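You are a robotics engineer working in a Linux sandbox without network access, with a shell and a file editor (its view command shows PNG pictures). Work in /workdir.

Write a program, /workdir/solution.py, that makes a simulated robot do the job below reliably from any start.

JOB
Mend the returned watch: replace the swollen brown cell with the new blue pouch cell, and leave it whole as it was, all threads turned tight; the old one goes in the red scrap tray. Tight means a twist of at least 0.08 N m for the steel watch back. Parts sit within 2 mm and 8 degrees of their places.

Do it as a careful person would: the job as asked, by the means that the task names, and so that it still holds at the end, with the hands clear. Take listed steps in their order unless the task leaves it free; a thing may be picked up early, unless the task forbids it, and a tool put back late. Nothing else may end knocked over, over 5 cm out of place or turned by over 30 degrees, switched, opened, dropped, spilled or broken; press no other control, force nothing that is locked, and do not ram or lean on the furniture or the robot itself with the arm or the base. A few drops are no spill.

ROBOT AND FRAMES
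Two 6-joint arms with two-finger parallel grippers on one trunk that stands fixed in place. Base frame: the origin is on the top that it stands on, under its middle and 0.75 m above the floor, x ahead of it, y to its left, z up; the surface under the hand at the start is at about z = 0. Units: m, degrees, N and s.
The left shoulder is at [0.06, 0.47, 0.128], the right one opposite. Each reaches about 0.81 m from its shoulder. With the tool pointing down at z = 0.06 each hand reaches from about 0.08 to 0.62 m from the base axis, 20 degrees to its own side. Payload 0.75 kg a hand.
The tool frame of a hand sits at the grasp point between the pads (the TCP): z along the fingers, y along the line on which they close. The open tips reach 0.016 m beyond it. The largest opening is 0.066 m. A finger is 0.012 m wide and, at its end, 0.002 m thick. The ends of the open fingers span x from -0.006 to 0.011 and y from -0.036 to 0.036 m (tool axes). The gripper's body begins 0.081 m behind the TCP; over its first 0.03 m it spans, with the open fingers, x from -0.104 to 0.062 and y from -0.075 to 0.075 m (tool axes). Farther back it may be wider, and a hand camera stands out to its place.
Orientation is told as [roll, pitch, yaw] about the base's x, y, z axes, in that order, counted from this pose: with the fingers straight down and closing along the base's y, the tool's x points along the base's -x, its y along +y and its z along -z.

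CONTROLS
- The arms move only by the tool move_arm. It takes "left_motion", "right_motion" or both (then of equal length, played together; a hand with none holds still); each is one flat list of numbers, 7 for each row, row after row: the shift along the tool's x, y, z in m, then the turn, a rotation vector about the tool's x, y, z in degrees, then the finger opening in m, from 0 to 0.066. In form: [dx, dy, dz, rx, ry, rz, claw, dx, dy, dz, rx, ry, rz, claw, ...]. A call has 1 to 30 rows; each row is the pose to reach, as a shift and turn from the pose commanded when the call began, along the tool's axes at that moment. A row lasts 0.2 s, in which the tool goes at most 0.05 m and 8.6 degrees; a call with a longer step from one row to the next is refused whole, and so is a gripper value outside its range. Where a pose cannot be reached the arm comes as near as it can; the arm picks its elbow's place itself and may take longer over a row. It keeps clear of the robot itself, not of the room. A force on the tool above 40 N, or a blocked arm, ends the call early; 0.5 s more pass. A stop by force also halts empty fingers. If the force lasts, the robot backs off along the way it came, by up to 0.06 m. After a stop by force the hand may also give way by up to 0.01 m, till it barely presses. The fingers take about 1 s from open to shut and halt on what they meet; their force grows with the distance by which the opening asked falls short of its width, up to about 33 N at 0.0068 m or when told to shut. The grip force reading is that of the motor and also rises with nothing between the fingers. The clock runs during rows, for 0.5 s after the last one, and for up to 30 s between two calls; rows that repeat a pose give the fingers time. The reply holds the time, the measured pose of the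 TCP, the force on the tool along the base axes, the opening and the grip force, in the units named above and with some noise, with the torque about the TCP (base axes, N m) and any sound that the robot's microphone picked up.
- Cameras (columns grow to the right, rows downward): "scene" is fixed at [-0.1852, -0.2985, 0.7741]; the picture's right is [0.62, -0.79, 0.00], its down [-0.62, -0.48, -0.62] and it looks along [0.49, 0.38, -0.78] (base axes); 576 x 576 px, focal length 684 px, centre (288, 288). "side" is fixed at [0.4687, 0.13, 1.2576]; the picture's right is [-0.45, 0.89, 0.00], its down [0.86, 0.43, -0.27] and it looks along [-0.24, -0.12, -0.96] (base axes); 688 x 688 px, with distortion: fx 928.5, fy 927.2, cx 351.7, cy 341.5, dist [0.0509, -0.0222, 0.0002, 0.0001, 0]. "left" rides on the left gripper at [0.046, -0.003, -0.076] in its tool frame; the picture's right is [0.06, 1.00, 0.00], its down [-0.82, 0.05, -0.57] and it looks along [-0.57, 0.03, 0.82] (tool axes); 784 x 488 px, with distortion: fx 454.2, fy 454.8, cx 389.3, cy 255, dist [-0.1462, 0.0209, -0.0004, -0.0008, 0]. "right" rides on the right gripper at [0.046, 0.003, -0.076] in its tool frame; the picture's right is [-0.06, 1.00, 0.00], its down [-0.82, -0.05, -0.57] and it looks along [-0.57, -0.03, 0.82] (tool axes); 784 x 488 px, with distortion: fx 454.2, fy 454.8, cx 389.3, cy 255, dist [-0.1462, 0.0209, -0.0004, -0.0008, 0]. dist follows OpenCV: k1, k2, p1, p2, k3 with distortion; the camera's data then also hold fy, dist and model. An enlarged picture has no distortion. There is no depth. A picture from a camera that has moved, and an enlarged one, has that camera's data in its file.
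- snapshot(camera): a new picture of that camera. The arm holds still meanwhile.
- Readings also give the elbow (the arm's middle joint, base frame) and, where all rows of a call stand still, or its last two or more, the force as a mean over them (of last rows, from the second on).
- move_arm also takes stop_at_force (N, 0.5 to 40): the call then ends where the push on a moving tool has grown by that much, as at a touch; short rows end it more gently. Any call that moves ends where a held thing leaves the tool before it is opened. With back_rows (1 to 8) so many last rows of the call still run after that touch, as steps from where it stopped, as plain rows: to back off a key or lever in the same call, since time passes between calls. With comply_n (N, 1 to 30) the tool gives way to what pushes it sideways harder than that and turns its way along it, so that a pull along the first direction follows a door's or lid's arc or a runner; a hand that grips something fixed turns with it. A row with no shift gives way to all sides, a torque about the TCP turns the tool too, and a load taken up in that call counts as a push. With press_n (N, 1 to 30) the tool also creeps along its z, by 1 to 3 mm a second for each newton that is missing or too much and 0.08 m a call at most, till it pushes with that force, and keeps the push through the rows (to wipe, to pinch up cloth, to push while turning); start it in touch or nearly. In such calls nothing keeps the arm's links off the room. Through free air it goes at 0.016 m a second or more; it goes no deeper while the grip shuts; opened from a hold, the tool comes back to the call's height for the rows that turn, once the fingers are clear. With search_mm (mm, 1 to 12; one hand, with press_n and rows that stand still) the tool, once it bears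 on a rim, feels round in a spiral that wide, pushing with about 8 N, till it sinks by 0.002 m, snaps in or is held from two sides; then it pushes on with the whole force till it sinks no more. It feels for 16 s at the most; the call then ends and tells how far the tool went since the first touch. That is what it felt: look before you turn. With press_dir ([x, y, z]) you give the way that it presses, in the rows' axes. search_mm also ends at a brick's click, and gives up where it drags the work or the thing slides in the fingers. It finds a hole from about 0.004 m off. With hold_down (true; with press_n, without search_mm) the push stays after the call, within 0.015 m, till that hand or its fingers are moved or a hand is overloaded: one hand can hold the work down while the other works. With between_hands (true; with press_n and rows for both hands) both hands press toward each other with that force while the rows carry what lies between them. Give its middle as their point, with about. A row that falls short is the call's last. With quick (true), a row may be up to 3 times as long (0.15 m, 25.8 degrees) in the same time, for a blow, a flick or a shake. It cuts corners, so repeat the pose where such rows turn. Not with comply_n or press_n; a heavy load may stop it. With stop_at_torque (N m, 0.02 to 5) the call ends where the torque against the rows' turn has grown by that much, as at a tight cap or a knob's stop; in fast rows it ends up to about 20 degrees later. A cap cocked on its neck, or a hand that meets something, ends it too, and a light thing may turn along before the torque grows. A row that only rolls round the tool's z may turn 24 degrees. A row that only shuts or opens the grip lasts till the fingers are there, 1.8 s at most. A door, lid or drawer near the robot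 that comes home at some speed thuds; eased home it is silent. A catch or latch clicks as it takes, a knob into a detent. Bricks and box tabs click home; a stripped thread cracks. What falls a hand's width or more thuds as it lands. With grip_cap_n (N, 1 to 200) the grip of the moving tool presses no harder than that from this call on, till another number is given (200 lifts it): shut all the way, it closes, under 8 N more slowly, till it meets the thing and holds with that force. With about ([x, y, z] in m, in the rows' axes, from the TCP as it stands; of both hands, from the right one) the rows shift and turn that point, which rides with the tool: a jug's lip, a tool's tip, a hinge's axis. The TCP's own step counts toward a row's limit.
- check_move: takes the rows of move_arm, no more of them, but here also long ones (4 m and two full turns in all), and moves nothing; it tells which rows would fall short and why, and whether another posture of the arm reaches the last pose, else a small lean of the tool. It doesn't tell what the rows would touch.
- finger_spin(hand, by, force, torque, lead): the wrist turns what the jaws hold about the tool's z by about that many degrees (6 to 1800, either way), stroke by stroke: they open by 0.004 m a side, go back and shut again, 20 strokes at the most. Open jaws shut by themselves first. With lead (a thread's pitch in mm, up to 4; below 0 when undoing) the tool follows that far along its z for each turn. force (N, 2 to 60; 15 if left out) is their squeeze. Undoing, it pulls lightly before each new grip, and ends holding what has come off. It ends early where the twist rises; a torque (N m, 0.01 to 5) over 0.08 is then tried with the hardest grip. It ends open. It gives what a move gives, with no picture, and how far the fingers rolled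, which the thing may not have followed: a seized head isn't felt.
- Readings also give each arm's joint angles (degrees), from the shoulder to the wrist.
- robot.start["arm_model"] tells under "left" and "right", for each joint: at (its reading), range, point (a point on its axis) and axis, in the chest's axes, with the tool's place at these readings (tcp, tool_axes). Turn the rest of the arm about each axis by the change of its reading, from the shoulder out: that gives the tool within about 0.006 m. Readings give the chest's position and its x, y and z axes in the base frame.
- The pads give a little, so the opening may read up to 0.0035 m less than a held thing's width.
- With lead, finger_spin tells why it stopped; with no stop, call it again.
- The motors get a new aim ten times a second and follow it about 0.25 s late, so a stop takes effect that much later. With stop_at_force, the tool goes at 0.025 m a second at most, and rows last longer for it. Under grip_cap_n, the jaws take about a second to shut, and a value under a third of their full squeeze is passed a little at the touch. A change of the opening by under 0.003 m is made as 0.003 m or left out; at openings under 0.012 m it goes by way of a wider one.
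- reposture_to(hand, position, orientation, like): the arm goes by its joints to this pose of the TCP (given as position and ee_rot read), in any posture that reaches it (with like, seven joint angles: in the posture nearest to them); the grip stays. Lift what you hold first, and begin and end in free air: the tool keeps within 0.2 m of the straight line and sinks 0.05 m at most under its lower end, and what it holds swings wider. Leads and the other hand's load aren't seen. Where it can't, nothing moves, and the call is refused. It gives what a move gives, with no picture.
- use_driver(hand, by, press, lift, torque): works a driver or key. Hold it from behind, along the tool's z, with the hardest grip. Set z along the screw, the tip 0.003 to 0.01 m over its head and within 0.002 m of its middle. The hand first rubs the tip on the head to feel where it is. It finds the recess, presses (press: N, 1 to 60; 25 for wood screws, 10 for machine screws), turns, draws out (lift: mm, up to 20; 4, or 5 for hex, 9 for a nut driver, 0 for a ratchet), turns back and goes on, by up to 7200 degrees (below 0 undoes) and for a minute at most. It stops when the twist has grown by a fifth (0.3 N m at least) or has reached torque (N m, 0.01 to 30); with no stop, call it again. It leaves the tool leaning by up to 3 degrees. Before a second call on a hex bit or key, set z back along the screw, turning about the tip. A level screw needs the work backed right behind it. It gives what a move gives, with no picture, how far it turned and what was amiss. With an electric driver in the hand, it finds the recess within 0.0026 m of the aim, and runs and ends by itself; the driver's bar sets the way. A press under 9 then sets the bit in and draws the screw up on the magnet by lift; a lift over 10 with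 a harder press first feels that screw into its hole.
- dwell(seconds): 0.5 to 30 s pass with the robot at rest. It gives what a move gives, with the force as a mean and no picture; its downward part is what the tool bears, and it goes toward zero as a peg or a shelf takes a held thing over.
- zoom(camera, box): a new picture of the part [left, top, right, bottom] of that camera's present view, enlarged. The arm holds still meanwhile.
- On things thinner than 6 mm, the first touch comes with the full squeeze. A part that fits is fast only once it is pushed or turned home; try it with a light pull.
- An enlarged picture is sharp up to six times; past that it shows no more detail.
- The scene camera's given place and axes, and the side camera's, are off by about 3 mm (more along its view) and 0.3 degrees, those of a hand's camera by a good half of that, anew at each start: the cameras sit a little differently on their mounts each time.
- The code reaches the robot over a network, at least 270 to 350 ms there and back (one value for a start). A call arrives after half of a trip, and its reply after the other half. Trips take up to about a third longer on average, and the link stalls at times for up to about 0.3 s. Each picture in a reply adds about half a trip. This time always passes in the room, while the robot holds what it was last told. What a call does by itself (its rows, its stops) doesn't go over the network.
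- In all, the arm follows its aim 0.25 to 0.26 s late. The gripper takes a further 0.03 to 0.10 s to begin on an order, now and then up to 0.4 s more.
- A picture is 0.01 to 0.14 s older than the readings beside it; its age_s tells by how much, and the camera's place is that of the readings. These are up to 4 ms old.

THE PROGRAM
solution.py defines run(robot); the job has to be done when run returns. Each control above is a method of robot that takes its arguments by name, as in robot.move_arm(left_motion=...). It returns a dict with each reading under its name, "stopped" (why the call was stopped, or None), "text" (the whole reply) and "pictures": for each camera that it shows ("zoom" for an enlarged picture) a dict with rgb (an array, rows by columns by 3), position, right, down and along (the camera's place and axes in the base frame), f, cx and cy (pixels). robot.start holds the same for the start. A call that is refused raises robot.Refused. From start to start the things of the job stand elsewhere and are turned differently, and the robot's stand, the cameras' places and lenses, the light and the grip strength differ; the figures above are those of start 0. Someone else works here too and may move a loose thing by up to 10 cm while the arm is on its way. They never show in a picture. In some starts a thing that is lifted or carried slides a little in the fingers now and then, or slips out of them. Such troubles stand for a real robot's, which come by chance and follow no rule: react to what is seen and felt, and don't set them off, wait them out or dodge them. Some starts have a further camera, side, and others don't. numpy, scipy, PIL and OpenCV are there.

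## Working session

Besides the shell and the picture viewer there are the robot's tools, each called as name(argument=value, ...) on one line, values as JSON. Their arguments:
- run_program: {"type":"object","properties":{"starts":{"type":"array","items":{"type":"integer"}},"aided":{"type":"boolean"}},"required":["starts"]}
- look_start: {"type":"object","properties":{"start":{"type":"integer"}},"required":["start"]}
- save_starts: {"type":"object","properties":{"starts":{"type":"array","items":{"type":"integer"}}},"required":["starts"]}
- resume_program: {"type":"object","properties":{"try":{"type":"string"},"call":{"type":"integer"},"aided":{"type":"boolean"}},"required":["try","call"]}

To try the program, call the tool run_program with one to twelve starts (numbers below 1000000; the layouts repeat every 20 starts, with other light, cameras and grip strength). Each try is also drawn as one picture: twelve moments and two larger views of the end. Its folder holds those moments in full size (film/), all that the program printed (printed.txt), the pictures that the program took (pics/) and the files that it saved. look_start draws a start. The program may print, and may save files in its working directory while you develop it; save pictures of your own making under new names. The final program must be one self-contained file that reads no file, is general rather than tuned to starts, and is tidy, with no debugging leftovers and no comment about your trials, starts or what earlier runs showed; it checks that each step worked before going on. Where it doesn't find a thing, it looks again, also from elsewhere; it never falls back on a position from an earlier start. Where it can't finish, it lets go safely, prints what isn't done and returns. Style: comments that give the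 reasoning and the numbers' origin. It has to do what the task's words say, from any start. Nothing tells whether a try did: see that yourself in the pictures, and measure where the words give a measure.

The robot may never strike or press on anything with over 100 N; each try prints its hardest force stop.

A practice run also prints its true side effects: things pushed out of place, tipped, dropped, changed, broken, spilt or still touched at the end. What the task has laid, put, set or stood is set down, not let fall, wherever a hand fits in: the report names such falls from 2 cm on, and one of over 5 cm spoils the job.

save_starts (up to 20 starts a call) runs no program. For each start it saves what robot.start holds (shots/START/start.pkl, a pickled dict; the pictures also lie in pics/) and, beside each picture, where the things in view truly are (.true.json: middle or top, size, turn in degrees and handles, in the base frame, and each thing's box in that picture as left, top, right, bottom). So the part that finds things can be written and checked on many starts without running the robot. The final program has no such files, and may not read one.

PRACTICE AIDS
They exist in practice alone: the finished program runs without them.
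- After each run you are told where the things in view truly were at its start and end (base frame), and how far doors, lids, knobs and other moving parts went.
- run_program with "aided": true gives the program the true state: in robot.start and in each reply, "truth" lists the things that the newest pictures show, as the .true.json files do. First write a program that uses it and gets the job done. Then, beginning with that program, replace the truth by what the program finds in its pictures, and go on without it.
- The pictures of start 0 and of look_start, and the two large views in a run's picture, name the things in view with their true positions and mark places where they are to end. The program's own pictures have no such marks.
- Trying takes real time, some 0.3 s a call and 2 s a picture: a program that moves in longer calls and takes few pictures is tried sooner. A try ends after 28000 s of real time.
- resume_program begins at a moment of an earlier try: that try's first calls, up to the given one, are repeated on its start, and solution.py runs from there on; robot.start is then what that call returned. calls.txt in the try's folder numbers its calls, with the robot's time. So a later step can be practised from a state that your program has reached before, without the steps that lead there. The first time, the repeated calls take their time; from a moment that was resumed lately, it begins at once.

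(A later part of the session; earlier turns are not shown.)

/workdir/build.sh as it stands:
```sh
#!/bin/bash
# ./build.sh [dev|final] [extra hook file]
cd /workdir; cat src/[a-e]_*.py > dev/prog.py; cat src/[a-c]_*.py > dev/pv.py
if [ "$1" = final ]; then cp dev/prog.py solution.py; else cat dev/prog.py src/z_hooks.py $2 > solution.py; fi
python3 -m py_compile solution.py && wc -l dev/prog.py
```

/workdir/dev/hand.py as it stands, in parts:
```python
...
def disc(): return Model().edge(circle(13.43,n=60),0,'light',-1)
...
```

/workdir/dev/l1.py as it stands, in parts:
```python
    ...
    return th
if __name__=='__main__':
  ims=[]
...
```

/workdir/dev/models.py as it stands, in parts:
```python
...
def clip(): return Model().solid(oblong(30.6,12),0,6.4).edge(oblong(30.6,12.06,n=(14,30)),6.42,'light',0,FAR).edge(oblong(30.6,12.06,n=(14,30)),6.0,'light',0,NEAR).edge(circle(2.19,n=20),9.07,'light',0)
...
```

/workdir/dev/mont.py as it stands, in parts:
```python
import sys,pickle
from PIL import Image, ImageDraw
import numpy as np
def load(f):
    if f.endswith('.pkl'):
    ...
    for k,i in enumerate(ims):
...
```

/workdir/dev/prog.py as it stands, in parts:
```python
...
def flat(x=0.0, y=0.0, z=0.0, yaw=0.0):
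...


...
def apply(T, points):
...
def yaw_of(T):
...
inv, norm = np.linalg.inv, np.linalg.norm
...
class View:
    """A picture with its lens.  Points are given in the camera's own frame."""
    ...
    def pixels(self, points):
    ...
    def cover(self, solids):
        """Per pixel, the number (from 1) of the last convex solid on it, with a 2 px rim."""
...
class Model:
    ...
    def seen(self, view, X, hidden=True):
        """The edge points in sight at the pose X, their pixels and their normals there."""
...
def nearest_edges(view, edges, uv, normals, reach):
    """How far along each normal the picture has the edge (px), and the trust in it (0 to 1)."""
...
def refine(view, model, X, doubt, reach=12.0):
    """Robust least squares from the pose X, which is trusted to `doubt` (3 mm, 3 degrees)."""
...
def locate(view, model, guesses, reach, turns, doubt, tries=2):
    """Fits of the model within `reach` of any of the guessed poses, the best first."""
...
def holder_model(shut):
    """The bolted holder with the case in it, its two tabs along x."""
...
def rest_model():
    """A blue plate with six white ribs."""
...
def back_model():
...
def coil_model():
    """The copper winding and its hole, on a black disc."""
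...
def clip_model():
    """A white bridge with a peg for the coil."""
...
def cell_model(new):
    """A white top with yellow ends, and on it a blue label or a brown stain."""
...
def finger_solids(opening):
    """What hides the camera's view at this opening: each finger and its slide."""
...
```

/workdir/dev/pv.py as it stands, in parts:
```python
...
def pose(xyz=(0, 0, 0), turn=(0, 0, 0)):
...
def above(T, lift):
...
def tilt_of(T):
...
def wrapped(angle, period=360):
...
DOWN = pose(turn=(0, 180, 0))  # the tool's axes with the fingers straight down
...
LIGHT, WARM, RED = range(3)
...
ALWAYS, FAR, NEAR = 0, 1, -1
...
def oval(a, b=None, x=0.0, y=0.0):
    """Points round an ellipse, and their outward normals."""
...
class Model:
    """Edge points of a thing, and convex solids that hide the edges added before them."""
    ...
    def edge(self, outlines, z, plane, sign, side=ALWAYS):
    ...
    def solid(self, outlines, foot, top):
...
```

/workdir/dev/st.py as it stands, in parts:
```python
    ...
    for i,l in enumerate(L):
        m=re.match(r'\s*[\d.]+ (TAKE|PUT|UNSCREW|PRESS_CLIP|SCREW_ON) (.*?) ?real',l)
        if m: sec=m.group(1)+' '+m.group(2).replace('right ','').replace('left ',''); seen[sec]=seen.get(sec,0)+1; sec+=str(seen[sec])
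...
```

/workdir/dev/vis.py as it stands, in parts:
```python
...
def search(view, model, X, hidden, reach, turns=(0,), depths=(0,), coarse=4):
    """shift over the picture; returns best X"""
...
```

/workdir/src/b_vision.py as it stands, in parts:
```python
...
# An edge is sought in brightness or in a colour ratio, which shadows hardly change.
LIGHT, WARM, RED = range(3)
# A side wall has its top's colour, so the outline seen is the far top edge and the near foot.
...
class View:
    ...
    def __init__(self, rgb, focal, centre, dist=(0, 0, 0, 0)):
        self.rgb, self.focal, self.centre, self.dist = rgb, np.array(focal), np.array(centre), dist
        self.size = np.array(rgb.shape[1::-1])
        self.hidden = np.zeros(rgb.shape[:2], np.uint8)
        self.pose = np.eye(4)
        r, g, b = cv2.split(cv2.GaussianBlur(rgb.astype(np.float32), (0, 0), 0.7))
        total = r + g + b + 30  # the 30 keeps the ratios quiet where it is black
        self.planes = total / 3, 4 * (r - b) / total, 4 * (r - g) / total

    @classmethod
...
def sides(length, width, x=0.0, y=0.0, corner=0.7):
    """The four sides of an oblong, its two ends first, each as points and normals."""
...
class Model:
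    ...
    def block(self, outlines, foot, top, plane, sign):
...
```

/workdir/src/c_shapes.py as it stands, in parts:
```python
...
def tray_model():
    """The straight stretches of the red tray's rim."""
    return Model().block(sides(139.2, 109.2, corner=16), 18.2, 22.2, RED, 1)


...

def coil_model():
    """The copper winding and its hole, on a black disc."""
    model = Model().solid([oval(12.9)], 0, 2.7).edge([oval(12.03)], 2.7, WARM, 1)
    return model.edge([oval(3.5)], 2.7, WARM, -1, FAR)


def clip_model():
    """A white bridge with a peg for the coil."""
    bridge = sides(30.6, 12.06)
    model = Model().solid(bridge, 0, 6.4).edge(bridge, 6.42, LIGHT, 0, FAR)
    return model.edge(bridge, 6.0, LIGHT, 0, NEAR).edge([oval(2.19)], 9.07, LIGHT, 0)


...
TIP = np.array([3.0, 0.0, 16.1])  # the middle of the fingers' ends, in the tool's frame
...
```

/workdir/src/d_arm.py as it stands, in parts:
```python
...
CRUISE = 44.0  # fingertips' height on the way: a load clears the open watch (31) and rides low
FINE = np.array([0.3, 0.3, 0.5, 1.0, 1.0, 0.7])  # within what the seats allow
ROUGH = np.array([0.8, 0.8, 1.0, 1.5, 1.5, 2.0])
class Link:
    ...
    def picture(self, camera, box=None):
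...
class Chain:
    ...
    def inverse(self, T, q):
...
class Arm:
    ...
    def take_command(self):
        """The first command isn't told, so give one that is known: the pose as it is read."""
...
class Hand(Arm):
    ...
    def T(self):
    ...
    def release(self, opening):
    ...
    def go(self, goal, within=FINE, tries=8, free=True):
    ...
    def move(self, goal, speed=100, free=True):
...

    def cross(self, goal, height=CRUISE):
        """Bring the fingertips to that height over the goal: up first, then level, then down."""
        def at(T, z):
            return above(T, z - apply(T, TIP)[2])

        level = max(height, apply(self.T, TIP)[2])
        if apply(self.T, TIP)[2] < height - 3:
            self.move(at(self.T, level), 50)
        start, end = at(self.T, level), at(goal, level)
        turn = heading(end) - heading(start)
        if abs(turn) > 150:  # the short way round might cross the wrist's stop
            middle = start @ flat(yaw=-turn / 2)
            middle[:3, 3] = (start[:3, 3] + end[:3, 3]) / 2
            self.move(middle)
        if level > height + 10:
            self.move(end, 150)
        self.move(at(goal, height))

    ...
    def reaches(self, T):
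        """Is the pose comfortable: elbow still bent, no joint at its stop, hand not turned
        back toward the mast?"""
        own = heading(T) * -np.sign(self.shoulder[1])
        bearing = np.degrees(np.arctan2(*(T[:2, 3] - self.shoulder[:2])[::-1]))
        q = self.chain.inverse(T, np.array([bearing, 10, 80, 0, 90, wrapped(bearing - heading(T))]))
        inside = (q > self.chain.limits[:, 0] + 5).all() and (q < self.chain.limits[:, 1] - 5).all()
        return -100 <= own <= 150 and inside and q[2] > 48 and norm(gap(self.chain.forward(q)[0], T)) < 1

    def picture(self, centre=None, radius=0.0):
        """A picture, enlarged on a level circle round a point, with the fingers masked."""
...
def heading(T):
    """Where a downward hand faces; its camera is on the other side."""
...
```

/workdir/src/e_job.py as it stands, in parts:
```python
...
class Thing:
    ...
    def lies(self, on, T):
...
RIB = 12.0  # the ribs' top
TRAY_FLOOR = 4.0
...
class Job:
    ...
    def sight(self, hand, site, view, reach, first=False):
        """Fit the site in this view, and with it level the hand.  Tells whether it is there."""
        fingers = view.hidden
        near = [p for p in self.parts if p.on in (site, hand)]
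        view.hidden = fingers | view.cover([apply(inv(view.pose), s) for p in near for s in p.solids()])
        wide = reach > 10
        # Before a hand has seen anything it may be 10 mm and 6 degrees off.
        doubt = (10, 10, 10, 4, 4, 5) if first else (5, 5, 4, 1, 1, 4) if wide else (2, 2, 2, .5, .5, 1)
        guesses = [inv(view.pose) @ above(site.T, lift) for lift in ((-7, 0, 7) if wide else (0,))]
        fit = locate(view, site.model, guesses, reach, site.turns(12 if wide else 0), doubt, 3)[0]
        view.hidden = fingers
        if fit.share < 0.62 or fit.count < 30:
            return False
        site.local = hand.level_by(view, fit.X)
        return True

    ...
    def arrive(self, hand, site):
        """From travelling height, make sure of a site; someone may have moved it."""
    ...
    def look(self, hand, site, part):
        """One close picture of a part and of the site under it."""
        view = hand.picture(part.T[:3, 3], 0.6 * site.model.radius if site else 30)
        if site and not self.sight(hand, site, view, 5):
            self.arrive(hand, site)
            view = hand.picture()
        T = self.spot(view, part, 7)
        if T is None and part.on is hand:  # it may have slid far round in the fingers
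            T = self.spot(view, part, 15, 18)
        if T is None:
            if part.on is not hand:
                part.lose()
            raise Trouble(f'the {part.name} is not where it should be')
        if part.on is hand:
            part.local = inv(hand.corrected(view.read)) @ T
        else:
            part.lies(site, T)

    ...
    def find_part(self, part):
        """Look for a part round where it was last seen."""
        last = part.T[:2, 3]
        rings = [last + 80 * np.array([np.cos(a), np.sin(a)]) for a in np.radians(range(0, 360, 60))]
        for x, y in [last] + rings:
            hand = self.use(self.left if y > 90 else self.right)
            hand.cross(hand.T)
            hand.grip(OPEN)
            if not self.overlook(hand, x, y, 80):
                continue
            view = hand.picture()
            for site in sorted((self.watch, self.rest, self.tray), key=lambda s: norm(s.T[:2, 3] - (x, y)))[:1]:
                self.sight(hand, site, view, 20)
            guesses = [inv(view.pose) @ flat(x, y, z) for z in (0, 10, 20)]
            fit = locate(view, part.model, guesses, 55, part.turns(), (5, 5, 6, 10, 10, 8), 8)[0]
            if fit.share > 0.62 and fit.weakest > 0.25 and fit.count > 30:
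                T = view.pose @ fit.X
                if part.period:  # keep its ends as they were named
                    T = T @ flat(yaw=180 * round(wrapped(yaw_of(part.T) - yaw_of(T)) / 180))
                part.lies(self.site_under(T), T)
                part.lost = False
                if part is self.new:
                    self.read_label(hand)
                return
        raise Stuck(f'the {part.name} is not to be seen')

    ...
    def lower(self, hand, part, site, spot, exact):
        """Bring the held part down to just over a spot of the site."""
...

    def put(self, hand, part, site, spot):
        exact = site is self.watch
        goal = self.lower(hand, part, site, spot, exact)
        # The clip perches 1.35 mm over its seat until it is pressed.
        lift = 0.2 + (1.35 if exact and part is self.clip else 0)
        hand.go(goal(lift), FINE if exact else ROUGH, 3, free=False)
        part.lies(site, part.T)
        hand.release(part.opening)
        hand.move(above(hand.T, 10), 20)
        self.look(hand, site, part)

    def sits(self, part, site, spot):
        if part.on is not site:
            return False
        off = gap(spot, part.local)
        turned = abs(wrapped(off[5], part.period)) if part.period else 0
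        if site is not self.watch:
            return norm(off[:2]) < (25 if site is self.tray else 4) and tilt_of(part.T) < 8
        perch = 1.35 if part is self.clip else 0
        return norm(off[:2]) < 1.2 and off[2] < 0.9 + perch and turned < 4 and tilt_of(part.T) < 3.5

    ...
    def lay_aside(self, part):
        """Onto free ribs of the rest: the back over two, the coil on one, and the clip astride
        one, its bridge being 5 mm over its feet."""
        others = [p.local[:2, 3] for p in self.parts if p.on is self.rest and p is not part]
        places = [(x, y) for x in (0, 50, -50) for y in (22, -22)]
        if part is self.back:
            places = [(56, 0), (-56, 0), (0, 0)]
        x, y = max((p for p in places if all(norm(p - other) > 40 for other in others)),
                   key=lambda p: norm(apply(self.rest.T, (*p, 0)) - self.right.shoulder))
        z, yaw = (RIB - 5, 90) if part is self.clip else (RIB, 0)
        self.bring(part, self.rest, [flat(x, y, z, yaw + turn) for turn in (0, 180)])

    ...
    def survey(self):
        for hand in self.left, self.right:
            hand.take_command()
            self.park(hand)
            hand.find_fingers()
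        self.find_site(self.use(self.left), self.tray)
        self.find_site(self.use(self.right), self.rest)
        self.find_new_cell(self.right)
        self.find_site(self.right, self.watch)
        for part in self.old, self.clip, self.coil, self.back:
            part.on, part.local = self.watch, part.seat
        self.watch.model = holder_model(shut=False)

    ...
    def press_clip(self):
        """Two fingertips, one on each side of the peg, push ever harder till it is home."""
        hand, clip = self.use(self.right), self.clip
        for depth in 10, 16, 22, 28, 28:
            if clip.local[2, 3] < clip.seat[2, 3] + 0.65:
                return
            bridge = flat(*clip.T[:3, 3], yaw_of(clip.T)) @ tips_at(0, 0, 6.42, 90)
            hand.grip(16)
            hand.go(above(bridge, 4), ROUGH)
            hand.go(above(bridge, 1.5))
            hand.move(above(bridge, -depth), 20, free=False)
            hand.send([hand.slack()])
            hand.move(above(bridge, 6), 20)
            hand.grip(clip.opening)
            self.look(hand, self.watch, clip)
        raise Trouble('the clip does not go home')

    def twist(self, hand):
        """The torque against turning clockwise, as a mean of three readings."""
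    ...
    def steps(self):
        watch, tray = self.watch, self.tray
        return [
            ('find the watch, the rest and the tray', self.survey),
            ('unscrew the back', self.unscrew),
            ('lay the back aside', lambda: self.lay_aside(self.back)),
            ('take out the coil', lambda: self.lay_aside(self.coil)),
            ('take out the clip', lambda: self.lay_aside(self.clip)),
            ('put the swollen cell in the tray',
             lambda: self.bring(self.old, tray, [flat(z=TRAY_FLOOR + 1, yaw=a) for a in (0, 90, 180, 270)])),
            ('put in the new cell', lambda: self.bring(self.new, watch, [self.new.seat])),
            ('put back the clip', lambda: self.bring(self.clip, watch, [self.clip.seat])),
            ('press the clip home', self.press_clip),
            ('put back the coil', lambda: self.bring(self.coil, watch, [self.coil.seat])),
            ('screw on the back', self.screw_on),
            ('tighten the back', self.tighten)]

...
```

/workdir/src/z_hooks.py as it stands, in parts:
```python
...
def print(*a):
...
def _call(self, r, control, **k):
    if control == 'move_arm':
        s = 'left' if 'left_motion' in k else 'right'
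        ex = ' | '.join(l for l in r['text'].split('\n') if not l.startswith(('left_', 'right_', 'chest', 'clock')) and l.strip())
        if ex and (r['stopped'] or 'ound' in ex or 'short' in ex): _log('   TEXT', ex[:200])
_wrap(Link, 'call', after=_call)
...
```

View /workdir/v/a.png

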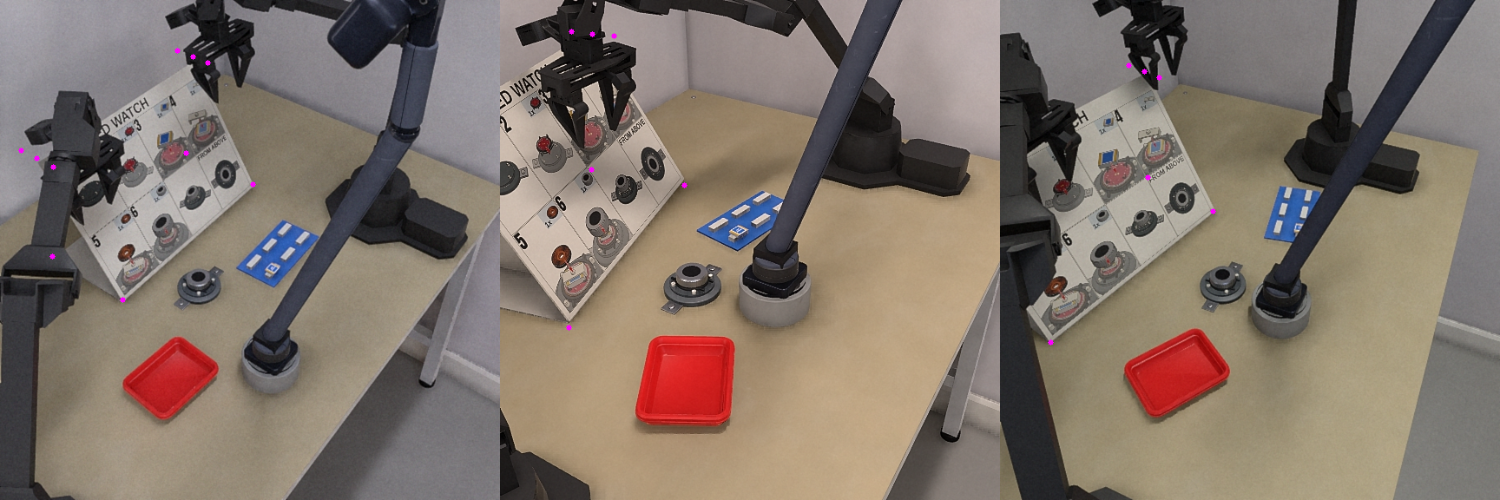

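```bash
cd /workdir && for s in 100 101 102 103 105 106 107 114; do d=runs/026_start$s; echo == $s; awk '/TAKE clip/{n++} n==1' $d/log.txt | awk '/grip \(0, 200/{f=1} /PUT/{f=0} f' | cut -c1-85; awk '/PUT right clip watch/{f=1} /TAKE coil/{f=0} f' $d/log.txt | grep -B2 -m1 "grip (39" | head -2 | cut -c1-110;  awk '/PRESS_CLIP/{f=1} /TAKE coil/{f=0} f' $d/log.txt | grep "look\|move" | grep -v " 50\.\]\| 49\.\]\| 51\.\]"| cut -c1-85; done
```

```text
== 100
 281.0   grip (0, 200) w 29.8 f 31.0
 283.3   move r [324. -68.  55.] err [-0.3  0.3  0.5] F [0.2, -1.6, -8.1] sag [ 0.1  
 531.6   look clip in site [ 0.09 -0.2  28.8 ] [-0.45 -0.02  0.11] in hand [-0.52 -0.04 -2.06] [  0.1    0.11 
 534.2   go 1 err [ 0.15  0.22  0.19 -0.12  0.04  0.2 ] tipz 25.2 F [3.6, 5.4, 9.8]
 550.4   move r [324. -68.  44.] err [0.34 0.54 8.81] F [1.1, 2.8, 19.9] sag [ 0.05 -
 556.1   look clip in site [-0.05 -0.1  21.66] [0.01 0.35 0.04] 
== 101
 296.0   grip (0, 200) w 29.8 f 30.2
 298.3   move r [180.  22.  56.] err [-0.2  0.2  0.6] F [-1.0, -2.5, -7.0] sag [-0.04
 596.2   look clip in site [ 0.25 -0.29 27.84] [-0.23  0.4   0.12] in hand [-0.41  0.08 -1.5 ] [ -0.42   1.21 
 601.7   go 3 err [-1.03 -0.06  0.14  0.5   0.34 -0.18] tipz 24.7 F [0.9, 9.6, 3.3]
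== 102
 311.9   grip (0, 200) w 29.9 f 31.4
 314.2   move r [168.  33.  54.] err [-0.4 -0.8 -0.5] F [0.5, -0.8, -7.0] sag [ 0.02 
 584.5   look clip in site [-0.28 -0.6  28.28] [-0.62  0.41  0.09] in hand [-1.14  0.09 -1.53] [  0.04   1.38 
 589.8   go 3 err [-0.41  0.46  0.95  0.21 -0.08  0.12] tipz 25.5 F [-0.8, 6.9, 3.9]
 610.3   move r [168.  34.  44.] err [0.16 0.04 8.81] F [0.2, 0.3, 18.0] sag [ 0.01  
 615.5   look clip in site [-0.04 -0.14 21.69] [-0.11  0.13  0.01] 
== 103
 308.5   grip (0, 200) w 29.7 f 32.2
 310.7   move r [219. -55.  55.] err [-0.1  1.2  0.1] F [-0.2, 1.2, -8.4] sag [-0.   
 588.4   look clip in site [ 0.33  0.43 27.82] [ 0.15  0.14 -0.23] in hand [-0.48  0.04 -1.74] [  0.07   1.01 
 593.8   go 3 err [-0.7   0.34  0.95  0.26  0.08  0.07] tipz 25.7 F [1.7, 7.8, 3.6]
 612.5   move r [219. -56.  44.] err [-0.66 -0.5   8.57] F [-3.0, -5.7, 19.8] sag [-0
 615.3   move r [219. -55.  52.] err [-0.26  0.7   0.97] F [0.6, -0.9, -7.0] sag [-0.
 618.0   look clip in site [-0.05 -0.18 21.85] [-0.29  0.14 -0.32] 
== 105
 306.7   grip (0, 200) w 29.8 f 32.1
 308.9   move r [269. -13.  54.] err [ 0.1  0.1 -1. ] F [-1.1, -0.9, -7.2] sag [-0.05
 562.3   look clip in site [ 0.1   0.23 28.61] [-0.42 -0.2   0.17] in hand [-0.11  0.05 -1.78] [ -0.13   1.06 
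 567.9   go 3 err [-0.34 -0.04 -0.49 -0.2   0.22  0.08] tipz 24.3 F [-7.3, -16.4, -9.4]
== 106
 309.6   grip (0, 200) w 29.8 f 27.0
 311.9   move r [173. -69.  55.] err [0.3 0.4 0.1] F [-1.3, -0.3, -7.6] sag [ 0.01 -0
== 107
 296.3   grip (0, 200) w 29.7 f 33.4
 298.6   move r [124. -77.  54.] err [-0.1 -0.8 -1.9] F [0.4, 0.2, -8.9] sag [ 0.04 -
 569.2   look clip in site [ 0.05  0.07 27.47] [-0.13  0.5   0.09] in hand [-0.54  0.09 -1.5 ] [  0.47   0.52 
 574.5   go 3 err [-0.2   0.5   0.68  0.2   0.02 -0.01] tipz 25.2 F [1.4, 11.4, 4.0]
 607.4   move r [124. -75.  45.] err [0.17 1.38 9.04] F [-0.6, -0.1, 27.0] sag [-0.02
 610.3   move r [124. -76.  52.] err [-0.43  0.58  0.44] F [0.1, 0.9, -7.5] sag [-0.0
 612.7   look clip in site [-0.03 -0.13 21.86] [ 0.07 -0.13 -0.12] 
== 114
 309.3   grip (0, 200) w 29.6 f 32.8
 311.6   move r [280. -27.  53.] err [ 0.4  0.6 -1.2] F [-0.4, -2.2, -7.4] sag [ 0.08
 553.7   look clip in site [ 0.15 -0.34 28.2 ] [-0.43 -0.25 -0.32] in hand [-1.02  0.08 -3.25] [ -0.44   1.25 
 559.2   go 3 err [-0.9   0.42  0.09 -0.14  0.22 -0.03] tipz 26.3 F [-4.3, -7.0, -3.4]
```

```bash
cd /workdir && cat > dev/st2.py <<'E'
import sys,re,glob,numpy as np
np.set_printoptions(precision=2,suppress=True,linewidth=220)
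num=r'-?\d+\.?\d*(?:e-?\d+)?'
rows={}
for d in sorted(sum([glob.glob(f'runs/{a}_*') for a in sys.argv[1:]],[])):
    sec=None; L=open(d+'/log.txt').read().split('\n')
    for i,l in enumerate(L):
        m=re.match(r'\s*[\d.]+ (PUT|SCREW_ON) (.*?) ?real',l)
        if m: sec=m.group(1)+' '+m.group(2).replace('right ','').replace('left ','')
        if sec and 'in hand' in l:
            v=[float(x) for x in re.findall(num,l.split('in hand')[1])]
            o=[float(x) for x in re.findall(num,L[i-1].split('off')[1].split('next')[0])]
            s=float(re.search(r'share ([\d.]+)',L[i-1]).group(1))
            rows.setdefault(sec,[]).append(v[:3]+o[:5]+[s]); sec=None
for sec,r in rows.items():
    r=np.array(r); print('%-28s'%sec,'hand',np.median(r[:,:3],0),'off',np.median(r[:,3:8],0),'sd',r[:,3:8].std(0),'share min',r[:,8].min())
E
python3 dev/st2.py 026; f(){ grep -A8 "PUT right $1" runs/026_start$2/log.txt | grep -A30 "fit" >/dev/null; awk "/PUT right $1/{f=1} f" runs/026_start$2/log.txt | grep -B1 "in hand" | grep -o "pic[0-9]*" | head -1 | cut -c4-; }; g(){ awk "/TAKE $1/{f=1} f" runs/026_start$2/log.txt | grep -B1 "look" | grep -o "pic[0-9]*" | sed -n 2p | cut -c4-; }; D=runs/026_start102; python3 dev/mont.py 3 0.62 $D/o0$(g clip 102).jpg $D/o0$(f "clip watch" 102).jpg $D/o0$(g coil 102).jpg $D/o0$(f "coil watch" 102).jpg $D/o0$(g swollen 102).jpg $D/o0$(f "new cell" 102).jpg
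```

```text
PUT back parts rest          hand [ 2.68 -0.05 -4.67] off [ 0.14  0.    0.24 -0.57  0.01] sd [0.26 0.69 0.3  0.29 0.23] share min 1.0
PUT coil parts rest          hand [-0.18 -0.05  0.89] off [0.43 0.07 0.74 0.31 0.01] sd [0.27 0.48 0.37 0.34 0.33] share min 0.85
PUT clip parts rest          hand [-0.07 -0.01 -2.8 ] off [-0.33 -0.12  0.23 -0.33 -0.01] sd [0.33 0.49 0.26 0.29 0.11] share min 0.77
PUT swollen cell scrap tray  hand [ 0.07 -0.01 -1.39] off [-0.42 -0.21  0.1  -0.    0.07] sd [0.65 0.56 0.32 0.25 0.6 ] share min 0.84
PUT new cell watch           hand [ 0.21 -0.09 -1.12] off [ 0.01  0.12  0.36  0.04 -0.42] sd [0.4  0.73 0.25 0.23 0.24] share min 1.0
PUT clip watch               hand [-0.28 -0.02 -2.41] off [-0.29 -0.41  0.81  0.2   0.05] sd [0.6  0.17 0.4  0.62 0.09] share min 0.85
PUT coil watch               hand [ 0.07 -0.06  0.07] off [ 0.12 -0.06  0.21  0.22 -0.15] sd [0.15 0.74 0.61 0.82 0.37] share min 0.84
SCREW_ON                     hand [ 3.02 -0.1  -6.5 ] off [-0.17  0.26 -0.06  0.15 -0.03] sd [0.68 0.52 0.25 0.1  0.23] share min 1.0
```

View /workdir/v/a.png

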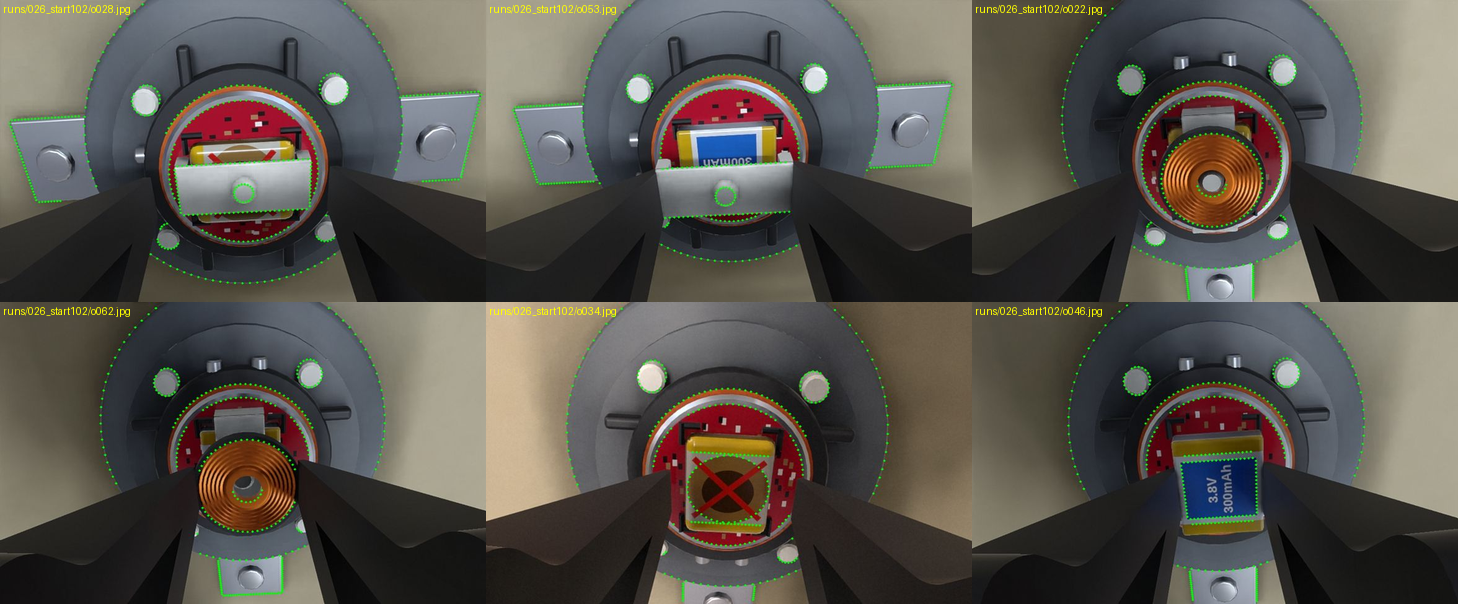

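```bash
cd /workdir && cat > dev/cal.py <<'E'
import sys,pickle,glob,re; sys.path.insert(0,'dev')
from prog import *
np.set_printoptions(precision=2,suppress=True,linewidth=200)
def load(d,n):
    p=pickle.load(open(f'{d}/v{n:03d}.pkl','rb')); v=View(cv2.imdecode(p['jpg'],1),p['focal'],p['centre'],p['dist']); v.pose=p['pose']
    v.hidden=v.cover([apply(inv(p['mount']),s) for s in finger_solids(p['opening'])]); v.p=p; return v
def looks(runs):
  for d in sorted(sum([glob.glob(f'runs/{a}_*') for a in runs],[])):
    L=open(d+'/log.txt').read().split('\n'); sec=None; seen={}
    for i,l in enumerate(L):
        m=re.match(r'\s*[\d.]+ (TAKE|PUT|UNSCREW|PRESS_CLIP|SCREW_ON) (.*?) ?real',l)
        if m: sec=m.group(1)+' '+m.group(2).replace('right ','').replace('left ',''); seen[sec]=seen.get(sec,0)+1; sec+=str(seen[sec])
        if ' look ' in l: yield d,int(re.search(r'pic(\d+)',L[i-1]).group(1)),sec,'in hand' in l
def anchor(v,name,model,parts):
    f=v.hidden; v.hidden=f|v.cover([apply(inv(v.pose)@T,s) for m,T in parts for s in m.solids])
    fit=locate(v,model,[inv(v.pose)@v.p['things'][name]],5,[0],(2,2,2,.5,.5,1),3)[0]; v.hidden=f; return fit
if __name__=='__main__':
  W,R=holder_model(False),rest_model()
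  M={'coil':coil_model(),'clip':clip_model(),'back':back_model(),'swollen cell':cell_model(False),'new cell':cell_model(True)}
  cases={'TAKE coil1':('coil','watch',27.9),'TAKE coil2':('coil','parts rest',12),'TAKE clip1':('clip','watch',21.43),'TAKE clip2':('clip','parts rest',7),'UNSCREW 1':('back','watch',19.3),'TAKE swollen cell1':('swollen cell','watch',21.43),'TAKE new cell1':('new cell','parts rest',12),'PUT back parts rest1':('back','parts rest',12)}
  out={}
  for d,n,sec,held in looks(sys.argv[1:]):
    if sec not in cases or held: continue
    name,site,z=cases[sec]; v=load(d,n); m=M[name]; T=v.p['things'][name]
    S=anchor(v,site,W if site=='watch' else R,[(m,T)]).X
    X=S@inv(v.p['things'][site])@T
    fit=locate(v,m,[X],7,[0],(3,3,3,4,4,6 if name not in('coil','back') else .01))[0]; free=inv(S)@fit.X
    # level and at its true height, free in x, y, yaw
    f=refine(v,m,S@flat(*free[:2,3],z,yaw_of(free)),(3,3,.001,.001,.001,6 if name not in('coil','back') else .01),10); loc=inv(S)@f.X
    e,uv,nr=m.seen(v,f.X); sh,tr=nearest_edges(v,e,uv,nr,5)
    k=((v.pixels(apply(f.X,e['point']+.1*e['normal']))-uv)*nr).sum(1)*10
    o=out.setdefault(sec,dict(z=[],xy=[],xyf=[],g={})); o['z'].append(free[2,3]-z); o['xy'].append(loc[:2,3]); o['xyf'].append(free[:2,3])
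    for g in np.unique(e['number']):
        s=(e['number']==g)&(tr>.3)
        if s.sum()>3: o['g'].setdefault(g,[]).append(np.median(sh[s]/k[s]))
  for sec,o in out.items():
    print('%-22s dz %.2f sd %.2f'%(sec,np.median(o['z']),np.std(o['z'])), 'xy',np.median(o['xy'],0),'free',np.median(o['xyf'],0),{int(g):round(float(np.median(r)),2) for g,r in o['g'].items()})
E
python3 dev/cal.py 026
```

```text
UNSCREW 1              dz 0.41 sd 0.10 xy [0.17 0.16] free [-0.   -0.13] {0: 0.01}
PUT back parts rest1   dz 0.13 sd 0.17 xy [0.44 0.34] free [0.41 0.31] {0: 0.0}
TAKE coil1             dz 1.24 sd 0.10 xy [0.02 0.16] free [0.55 0.02] {0: 0.05, 60: 0.01}
TAKE clip1             dz 0.35 sd 0.12 xy [-0.02  0.1 ] free [-0.05 -0.09] {0: 0.04, 13: 0.05, 26: 0.01, 136: 0.01, 164: 0.03}
TAKE swollen cell1     dz -0.01 sd 0.28 xy [-0.03  0.04] free [-0.04  0.04] {0: 0.01, 20: 0.04, 40: 0.0}
TAKE new cell1         dz -0.28 sd 0.21 xy [-56.08 -22.  ] free [-56.28 -21.99] {0: 0.09, 17: 0.11, 34: -0.05, 52: -0.06, 70: -0.03, 85: -0.03}
TAKE clip2             dz 0.11 sd 0.14 xy [49.68 21.86] free [49.66 21.85] {0: 0.01, 13: 0.01, 26: 0.0, 136: -0.14, 164: -0.01}
TAKE coil2             dz 2.36 sd 1.21 xy [-50.84  22.63] free [-50.06  22.45] {0: 0.03, 60: -0.2}
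```

```bash
cd /workdir && cat > dev/cal2.py <<'E'
from cal import *
W,R=holder_model(False),rest_model(); m=coil_model()
res={}; ims=[]
for d,n,sec,held in looks(sys.argv[1:]):
    if sec not in('TAKE coil1','TAKE coil2') or held: continue
    site,z=('watch',27.9) if sec[-1]=='1' else ('parts rest',12)
    v=load(d,n); T=v.p['things']['coil']; S=anchor(v,site,W if site=='watch' else R,[(m,T)]).X
    free=inv(v.p['things'][site])@T; mm=Model().edge([oval(12.03)],2.7,WARM,1)
    f=refine(v,mm,S@flat(*free[:2,3],z),(3,3,.001,.001,.001,.01),14)
    eye=inv(f.X)[:3,3]; X=f.X@flat(yaw=np.degrees(np.arctan2(-eye[1],-eye[0])))
    for nm,t in ('wind',Model().edge([oval(12.03)],2.7,WARM,1)),('disc',Model().edge([oval(13)],1,LIGHT,-1)):
        e,uv,nr=t.seen(v,X); sh,tr=nearest_edges(v,e,uv,nr,7 if nm=='disc' else 4)
        k=((v.pixels(apply(X,e['point']+.1*e['normal']))-uv)*nr).sum(1)*10
        a=np.abs(np.degrees(np.arctan2(e['point'][:,1],e['point'][:,0])))//22.5
        for ai,r,t_ in zip(a,sh/k,tr):
            if t_>.3: res.setdefault((sec,nm),{}).setdefault(int(ai),[]).append(r)
    if len(ims)<2 or sec[-1]=='2' and len(ims)<4:
        c=v.pixels(apply(X,(0,0,2))).astype(int); ims.append(cv2.resize(v.rgb[max(c[1]-120,0):c[1]+120,c[0]-120:c[0]+120],(380,380),interpolation=cv2.INTER_CUBIC))
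for k,r in res.items(): print(k,np.array([np.median(r[i]) for i in sorted(r)]),[len(r[i]) for i in sorted(r)])
cv2.imwrite('v/a.png',np.hstack(ims)[...,::-1])
E
cd dev && ln -sfn ../runs runs && ln -sfn ../v v && python3 cal2.py 026
```

```text
('TAKE coil1', 'wind') [0.09 0.13 0.06 0.   0.05 0.05 0.05 0.02] [128, 96, 128, 128, 128, 96, 128, 128]
('TAKE coil1', 'disc') [ 1.02  0.97 -0.69  0.26  0.15 -0.22  0.09  0.16  0.17] [128, 127, 128, 128, 127, 128, 128, 128, 16]
('TAKE coil2', 'wind') [ 0.12  0.13 -0.03 -0.08 -0.05  0.01  0.02  0.09] [112, 84, 112, 112, 112, 84, 112, 112]
('TAKE coil2', 'disc') [ 1.01  0.78  0.18 -0.02 -0.17 -0.14  0.    0.15  0.16] [112, 112, 112, 112, 112, 111, 102, 112, 14]
```

View /workdir/v/a.png

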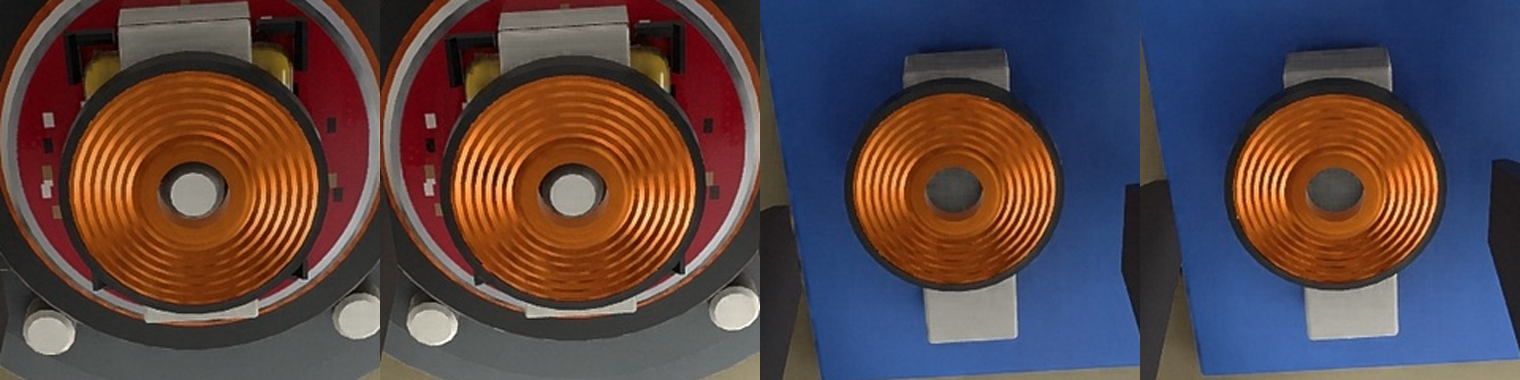

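```bash
cd /workdir/dev && cat > cal3.py <<'E'
from cal import *
W,R=holder_model(False),rest_model()
def mk(disc,r=12.03,dz=.15):
    m=Model().solid([oval(12.9)],0,2.7).edge([oval(r)],2.7+dz,WARM,1,FAR).edge([oval(r)],2.7-dz,WARM,1,NEAR)
    if disc: m.edge([oval(disc)],2.2,LIGHT,-1,FAR).edge([oval(disc)],.8,LIGHT,-1,NEAR)
    return m
V={'old':coil_model(),'wind':mk(0),'wind2':mk(0,12.07,.1),'disc':mk(12.95,12.07,.1),'disc2':mk(13.05,12.07,.1)}
res={}
for d,n,sec,held in looks(sys.argv[1:]):
    if 'coil' not in sec or sec[-1] not in '12' or sec.startswith('PUT') and sec[-1]!='1': continue
    site,z=('watch',27.9) if sec=='TAKE coil1' or 'watch' in sec else ('parts rest',12)
    v=load(d,n); T=v.p['things']['coil']; S=anchor(v,site,W if site=='watch' else R,[(V['old'],T)]).X
    for k,m in V.items():
        X=S@inv(v.p['things'][site])@T
        f=locate(v,m,[X],7,[0],(3,3,3,4,4,.01))[0]; f=locate(v,m,[f.X],7,[0],(3,3,3,4,4,.01))[0]; L=inv(S)@f.X
        if held: H=DOWN@pose(-TIP)@v.p['mount']@f.X; r=np.r_[H[:3,3],tilt_of(H)]
        else: r=np.r_[L[:2,3],L[2,3]-z,tilt_of(L)]
        res.setdefault((sec,held,k),[]).append(np.r_[r,f.share,f.weakest])
for k,r in sorted(res.items()): r=np.array(r); print('%-40s'%str(k),np.median(r,0),'sd',r.std(0)[:4],'min',r.min(0)[4:])
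E
python3 cal3.py 026
```

```text
('PUT coil parts rest1', False, 'disc')  [-50.41  22.25   1.43   0.85   0.92   0.74] sd [0.72 0.86 0.06 0.15] min [0.86 0.69]
('PUT coil parts rest1', False, 'disc2') [-50.6   22.28   0.93   0.81   0.93   0.81] sd [0.74 0.87 0.08 0.17] min [0.9  0.65]
('PUT coil parts rest1', False, 'old')   [-50.07  22.45   2.18   1.78   0.93   0.6 ] sd [1.   0.87 1.21 0.96] min [0.86 0.2 ]
('PUT coil parts rest1', False, 'wind')  [-50.13  22.46   2.01   2.28   1.     1.  ] sd [1.01 0.87 1.24 0.69] min [0.92 0.84]
('PUT coil parts rest1', False, 'wind2') [-50.26  22.47   1.75   2.11   1.     1.  ] sd [1.01 0.88 1.21 0.79] min [0.92 0.84]
('PUT coil parts rest1', True, 'disc')   [-0.13 -0.03  1.02  0.6   0.86  0.74] sd [0.85 0.05 0.57 0.39] min [0.8  0.61]
('PUT coil parts rest1', True, 'disc2')  [ 0.14 -0.08  0.5   0.77  0.91  0.75] sd [0.83 0.04 0.7  0.44] min [0.84 0.62]
('PUT coil parts rest1', True, 'old')    [-0.59 -0.05  1.32  1.59  0.86  0.5 ] sd [0.93 0.2  0.64 1.19] min [0.77 0.3 ]
('PUT coil parts rest1', True, 'wind')   [-0.54 -0.03  1.66  1.79  0.94  0.87] sd [0.77 0.08 0.71 0.66] min [0.89 0.78]
('PUT coil parts rest1', True, 'wind2')  [-0.44 -0.06  1.48  1.58  0.94  0.87] sd [0.75 0.07 0.8  0.73] min [0.89 0.78]
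('PUT coil watch1', False, 'disc')       [-0.02 -0.    0.89  1.29  0.77  0.58] sd [0.25 0.28 0.1  0.32] min [0.73 0.46]
('PUT coil watch1', False, 'disc2')      [-0.07  0.01  0.57  0.79  0.84  0.56] sd [0.19 0.3  0.04 0.24] min [0.78 0.5 ]
('PUT coil watch1', False, 'old')        [ 0.32 -0.02  1.34  1.13  0.93  0.6 ] sd [0.18 0.29 0.12 0.2 ] min [0.9 0.4]
('PUT coil watch1', False, 'wind')       [ 0.29 -0.02  1.14  1.62  0.98  0.96] sd [0.18 0.29 0.12 0.2 ] min [0.98 0.96]
('PUT coil watch1', False, 'wind2')      [ 0.15 -0.01  0.88  1.45  0.98  0.96] sd [0.18 0.29 0.12 0.2 ] min [0.98 0.96]
('PUT coil watch1', True, 'disc')        [-0.   -0.05  0.11  1.31  0.71  0.42] sd [0.38 0.04 1.22 0.72] min [0.67 0.21]
('PUT coil watch1', True, 'disc2')       [ 0.27 -0.06 -0.56  0.89  0.81  0.67] sd [0.43 0.04 1.32 0.51] min [0.75 0.43]
('PUT coil watch1', True, 'old')         [-0.22 -0.05  0.44  1.48  0.88  0.6 ] sd [0.53 0.11 1.22 0.96] min [0.8 0.2]
('PUT coil watch1', True, 'wind')        [-0.14 -0.04  0.2   1.84  0.92  0.87] sd [0.44 0.07 1.11 0.81] min [0.9  0.83]
('PUT coil watch1', True, 'wind2')       [-0.04 -0.05 -0.    1.74  0.92  0.87] sd [0.44 0.07 1.13 0.8 ] min [0.9  0.83]
('TAKE coil1', False, 'disc')            [0.31 0.03 0.9  1.41 0.79 0.69] sd [0.12 0.01 0.14 0.27] min [0.74 0.42]
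('TAKE coil1', False, 'disc2')           [0.13 0.04 0.55 1.14 0.84 0.7 ] sd [0.09 0.02 0.14 0.3 ] min [0.8  0.56]
('TAKE coil1', False, 'old')             [0.59 0.01 1.34 1.25 0.93 0.64] sd [0.05 0.02 0.13 0.25] min [0.84 0.3 ]
('TAKE coil1', False, 'wind')            [0.55 0.02 1.19 1.82 0.99 0.98] sd [0.05 0.02 0.14 0.27] min [0.93 0.85]
('TAKE coil1', False, 'wind2')           [0.43 0.02 0.9  1.66 0.99 0.98] sd [0.05 0.02 0.13 0.26] min [0.93 0.85]
('TAKE coil2', False, 'disc')            [-50.41  22.3    1.48   0.73   0.89   0.73] sd [0.53 0.86 0.64 1.26] min [0.73 0.47]
('TAKE coil2', False, 'disc2')           [-50.67  22.32   0.88   0.81   0.93   0.76] sd [0.49 0.85 0.18 0.31] min [0.88 0.62]
('TAKE coil2', False, 'old')             [-49.97  22.46   2.49   2.08   0.92   0.6 ] sd [0.72 0.85 1.25 1.18] min [0.79 0.3 ]
('TAKE coil2', False, 'wind')            [-49.86  22.26   2.5    2.28   0.98   0.97] sd [0.76 0.86 1.25 0.8 ] min [0.85 0.67]
('TAKE coil2', False, 'wind2')           [-49.99  22.27   2.22   2.16   0.98   0.97] sd [0.75 0.86 1.23 0.83] min [0.87 0.71]
```

```bash
cd /workdir && cat > dev/ed.py <<'E'
def sub(f, a, b):
    f='/workdir/src/'+f; s=open(f).read(); assert s.count(a)==1, (f, a, s.count(a)); open(f,'w').write(s.replace(a,b))
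def span(f, a, b, new):
    f='/workdir/src/'+f; s=open(f).read(); assert s.count(a)==1, (f, a, s.count(a)); i=s.index(a); j=s.index(b,i+1); open(f,'w').write(s[:i]+new+s[j:])
E
python3 - <<'E'
import sys; sys.path.insert(0,'dev')
from ed import *
f='b_vision.py'
sub(f,"LIGHT, WARM, RED = range(3)","LIGHT, WARM, RED, SCARLET = range(4)")
sub(f,"        self.planes = total / 3, 4 * (r - b) / total, 4 * (r - g) / total\n",
"""        red = 4 * (r - g) / total
        self.planes = total / 3, 4 * (r - b) / total, red, np.minimum(red, 1.1)  # all reds alike
""")
f='c_shapes.py'
sub(f,"18.2, 22.2, RED, 1)","18.2, 22.2, SCARLET, 1)")
span(f,"def coil_model","def clip_model",'''def coil_model():
    """A winding of round copper wire on a black disc."""
    model = Model().block([oval(13.12)], 0.8, 2.2, LIGHT, -1)
    return model.block([oval(12.12)], 2.6, 2.8, WARM, 1)


''')
sub(f,"bridge = sides(30.6, 12.06)","bridge = sides(30.68, 12.12)")
f='d_arm.py'
span(f,"        own = heading(T)","        inside =",'''        mirror = -np.sign(self.shoulder[1])  # the left arm counts its turns the other way
        own = mirror * heading(T)
        bearing = mirror * np.degrees(np.arctan2(*(T[:2, 3] - self.shoulder[:2])[::-1]))
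        q = self.chain.inverse(T, np.array([bearing, 10, 80, 0, 90, wrapped(bearing - own)]))
''')
span(f,"    def cross(","        turn = heading(end)",'''    def rise_to(self, height):
        lack = height - apply(self.T, TIP)[2]
        if lack > 3:
            self.move(above(self.T, lack), 50)

    def cross(self, goal, height=CRUISE):
        """Bring the fingertips to that height over the goal: up first, then level, then down."""
        def at(T, z):
            return above(T, z - apply(T, TIP)[2])

        level = max(height, apply(self.T, TIP)[2])
        self.rise_to(height)
        start, end = at(self.T, level), at(goal, level)
''')
f='e_job.py'
sub(f,"if fit.share < 0.62 or fit.count < 30:","if fit.share < 0.62 or fit.count < 25:")
sub(f,"            hand.cross(hand.T)\n","            hand.rise_to(CRUISE)\n")
sub(f,"""            hand.take_command()
""","""            hand.take_command()
            hand.move(flat(min(240 - hand.T[0, 3], 0)) @ hand.T)  # back from the leaflet
""")
span(f,"    def put(","    def sits(",'''    def put(self, hand, part, site, spot):
        exact = site is self.watch
        if site is self.tray:  # its rim is out of sight from inside it, so feel for its floor
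            hand.cross(site.T @ spot @ inv(part.local))
            self.arrive(hand, site)
            hand.move(above(site.T @ spot, 8) @ inv(part.local), 40)
            hand.move(above(site.T @ spot, -3) @ inv(part.local), 15, free=False)
        else:
            goal = self.lower(hand, part, site, spot, exact)
            # The clip perches 1.35 mm over its seat until it is pressed.
            lift = 0.2 + (1.35 if exact and part is self.clip else 0)
            hand.go(goal(lift), FINE if exact else ROUGH, 3, free=False)
        part.lies(site, part.T)
        hand.release(part.opening)
        hand.move(above(hand.T, 10), 20)
        if site is self.tray:
            hand.rise_to(CRUISE)
        self.look(hand, site, part)

''')
sub(f,"view = hand.picture(part.T[:3, 3], 0.6 * site.model.radius if site else 30)",
      "view = hand.picture(part.T[:3, 3], 90 if site is self.tray else 0.6 * site.model.radius if site else 30)")
sub(f,"off[2] < 0.9 + perch","off[2] < 1.1 + perch")
sub(f,"z, yaw = (RIB - 5, 90) if part is self.clip else (RIB, 0)","z, yaw = RIB - 5 * (part is self.clip), 0 if part is self.coil else 90")
sub(f,"flat(z=TRAY_FLOOR + 1, yaw=a)","flat(z=TRAY_FLOOR, yaw=a)")
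span(f,"        for depth in 10, 16","            bridge =","        for depth in 10, 16, 22, 28, 28:\n")
sub(f,"""            self.look(hand, self.watch, clip)
""","""            self.look(hand, self.watch, clip)
            if clip.local[2, 3] < clip.seat[2, 3] + 0.7:
                return
""")
f='z_hooks.py'
sub(f,"if ex and (r['stopped'] or 'ound' in ex or 'short' in ex): _log","ex = ' | '.join(l for l in ex.split(' | ') if 'joints allow' not in l and 'stops so far' not in l)\n        if ex: _log")
E
./build.sh
```

```text
1282 dev/prog.py
```

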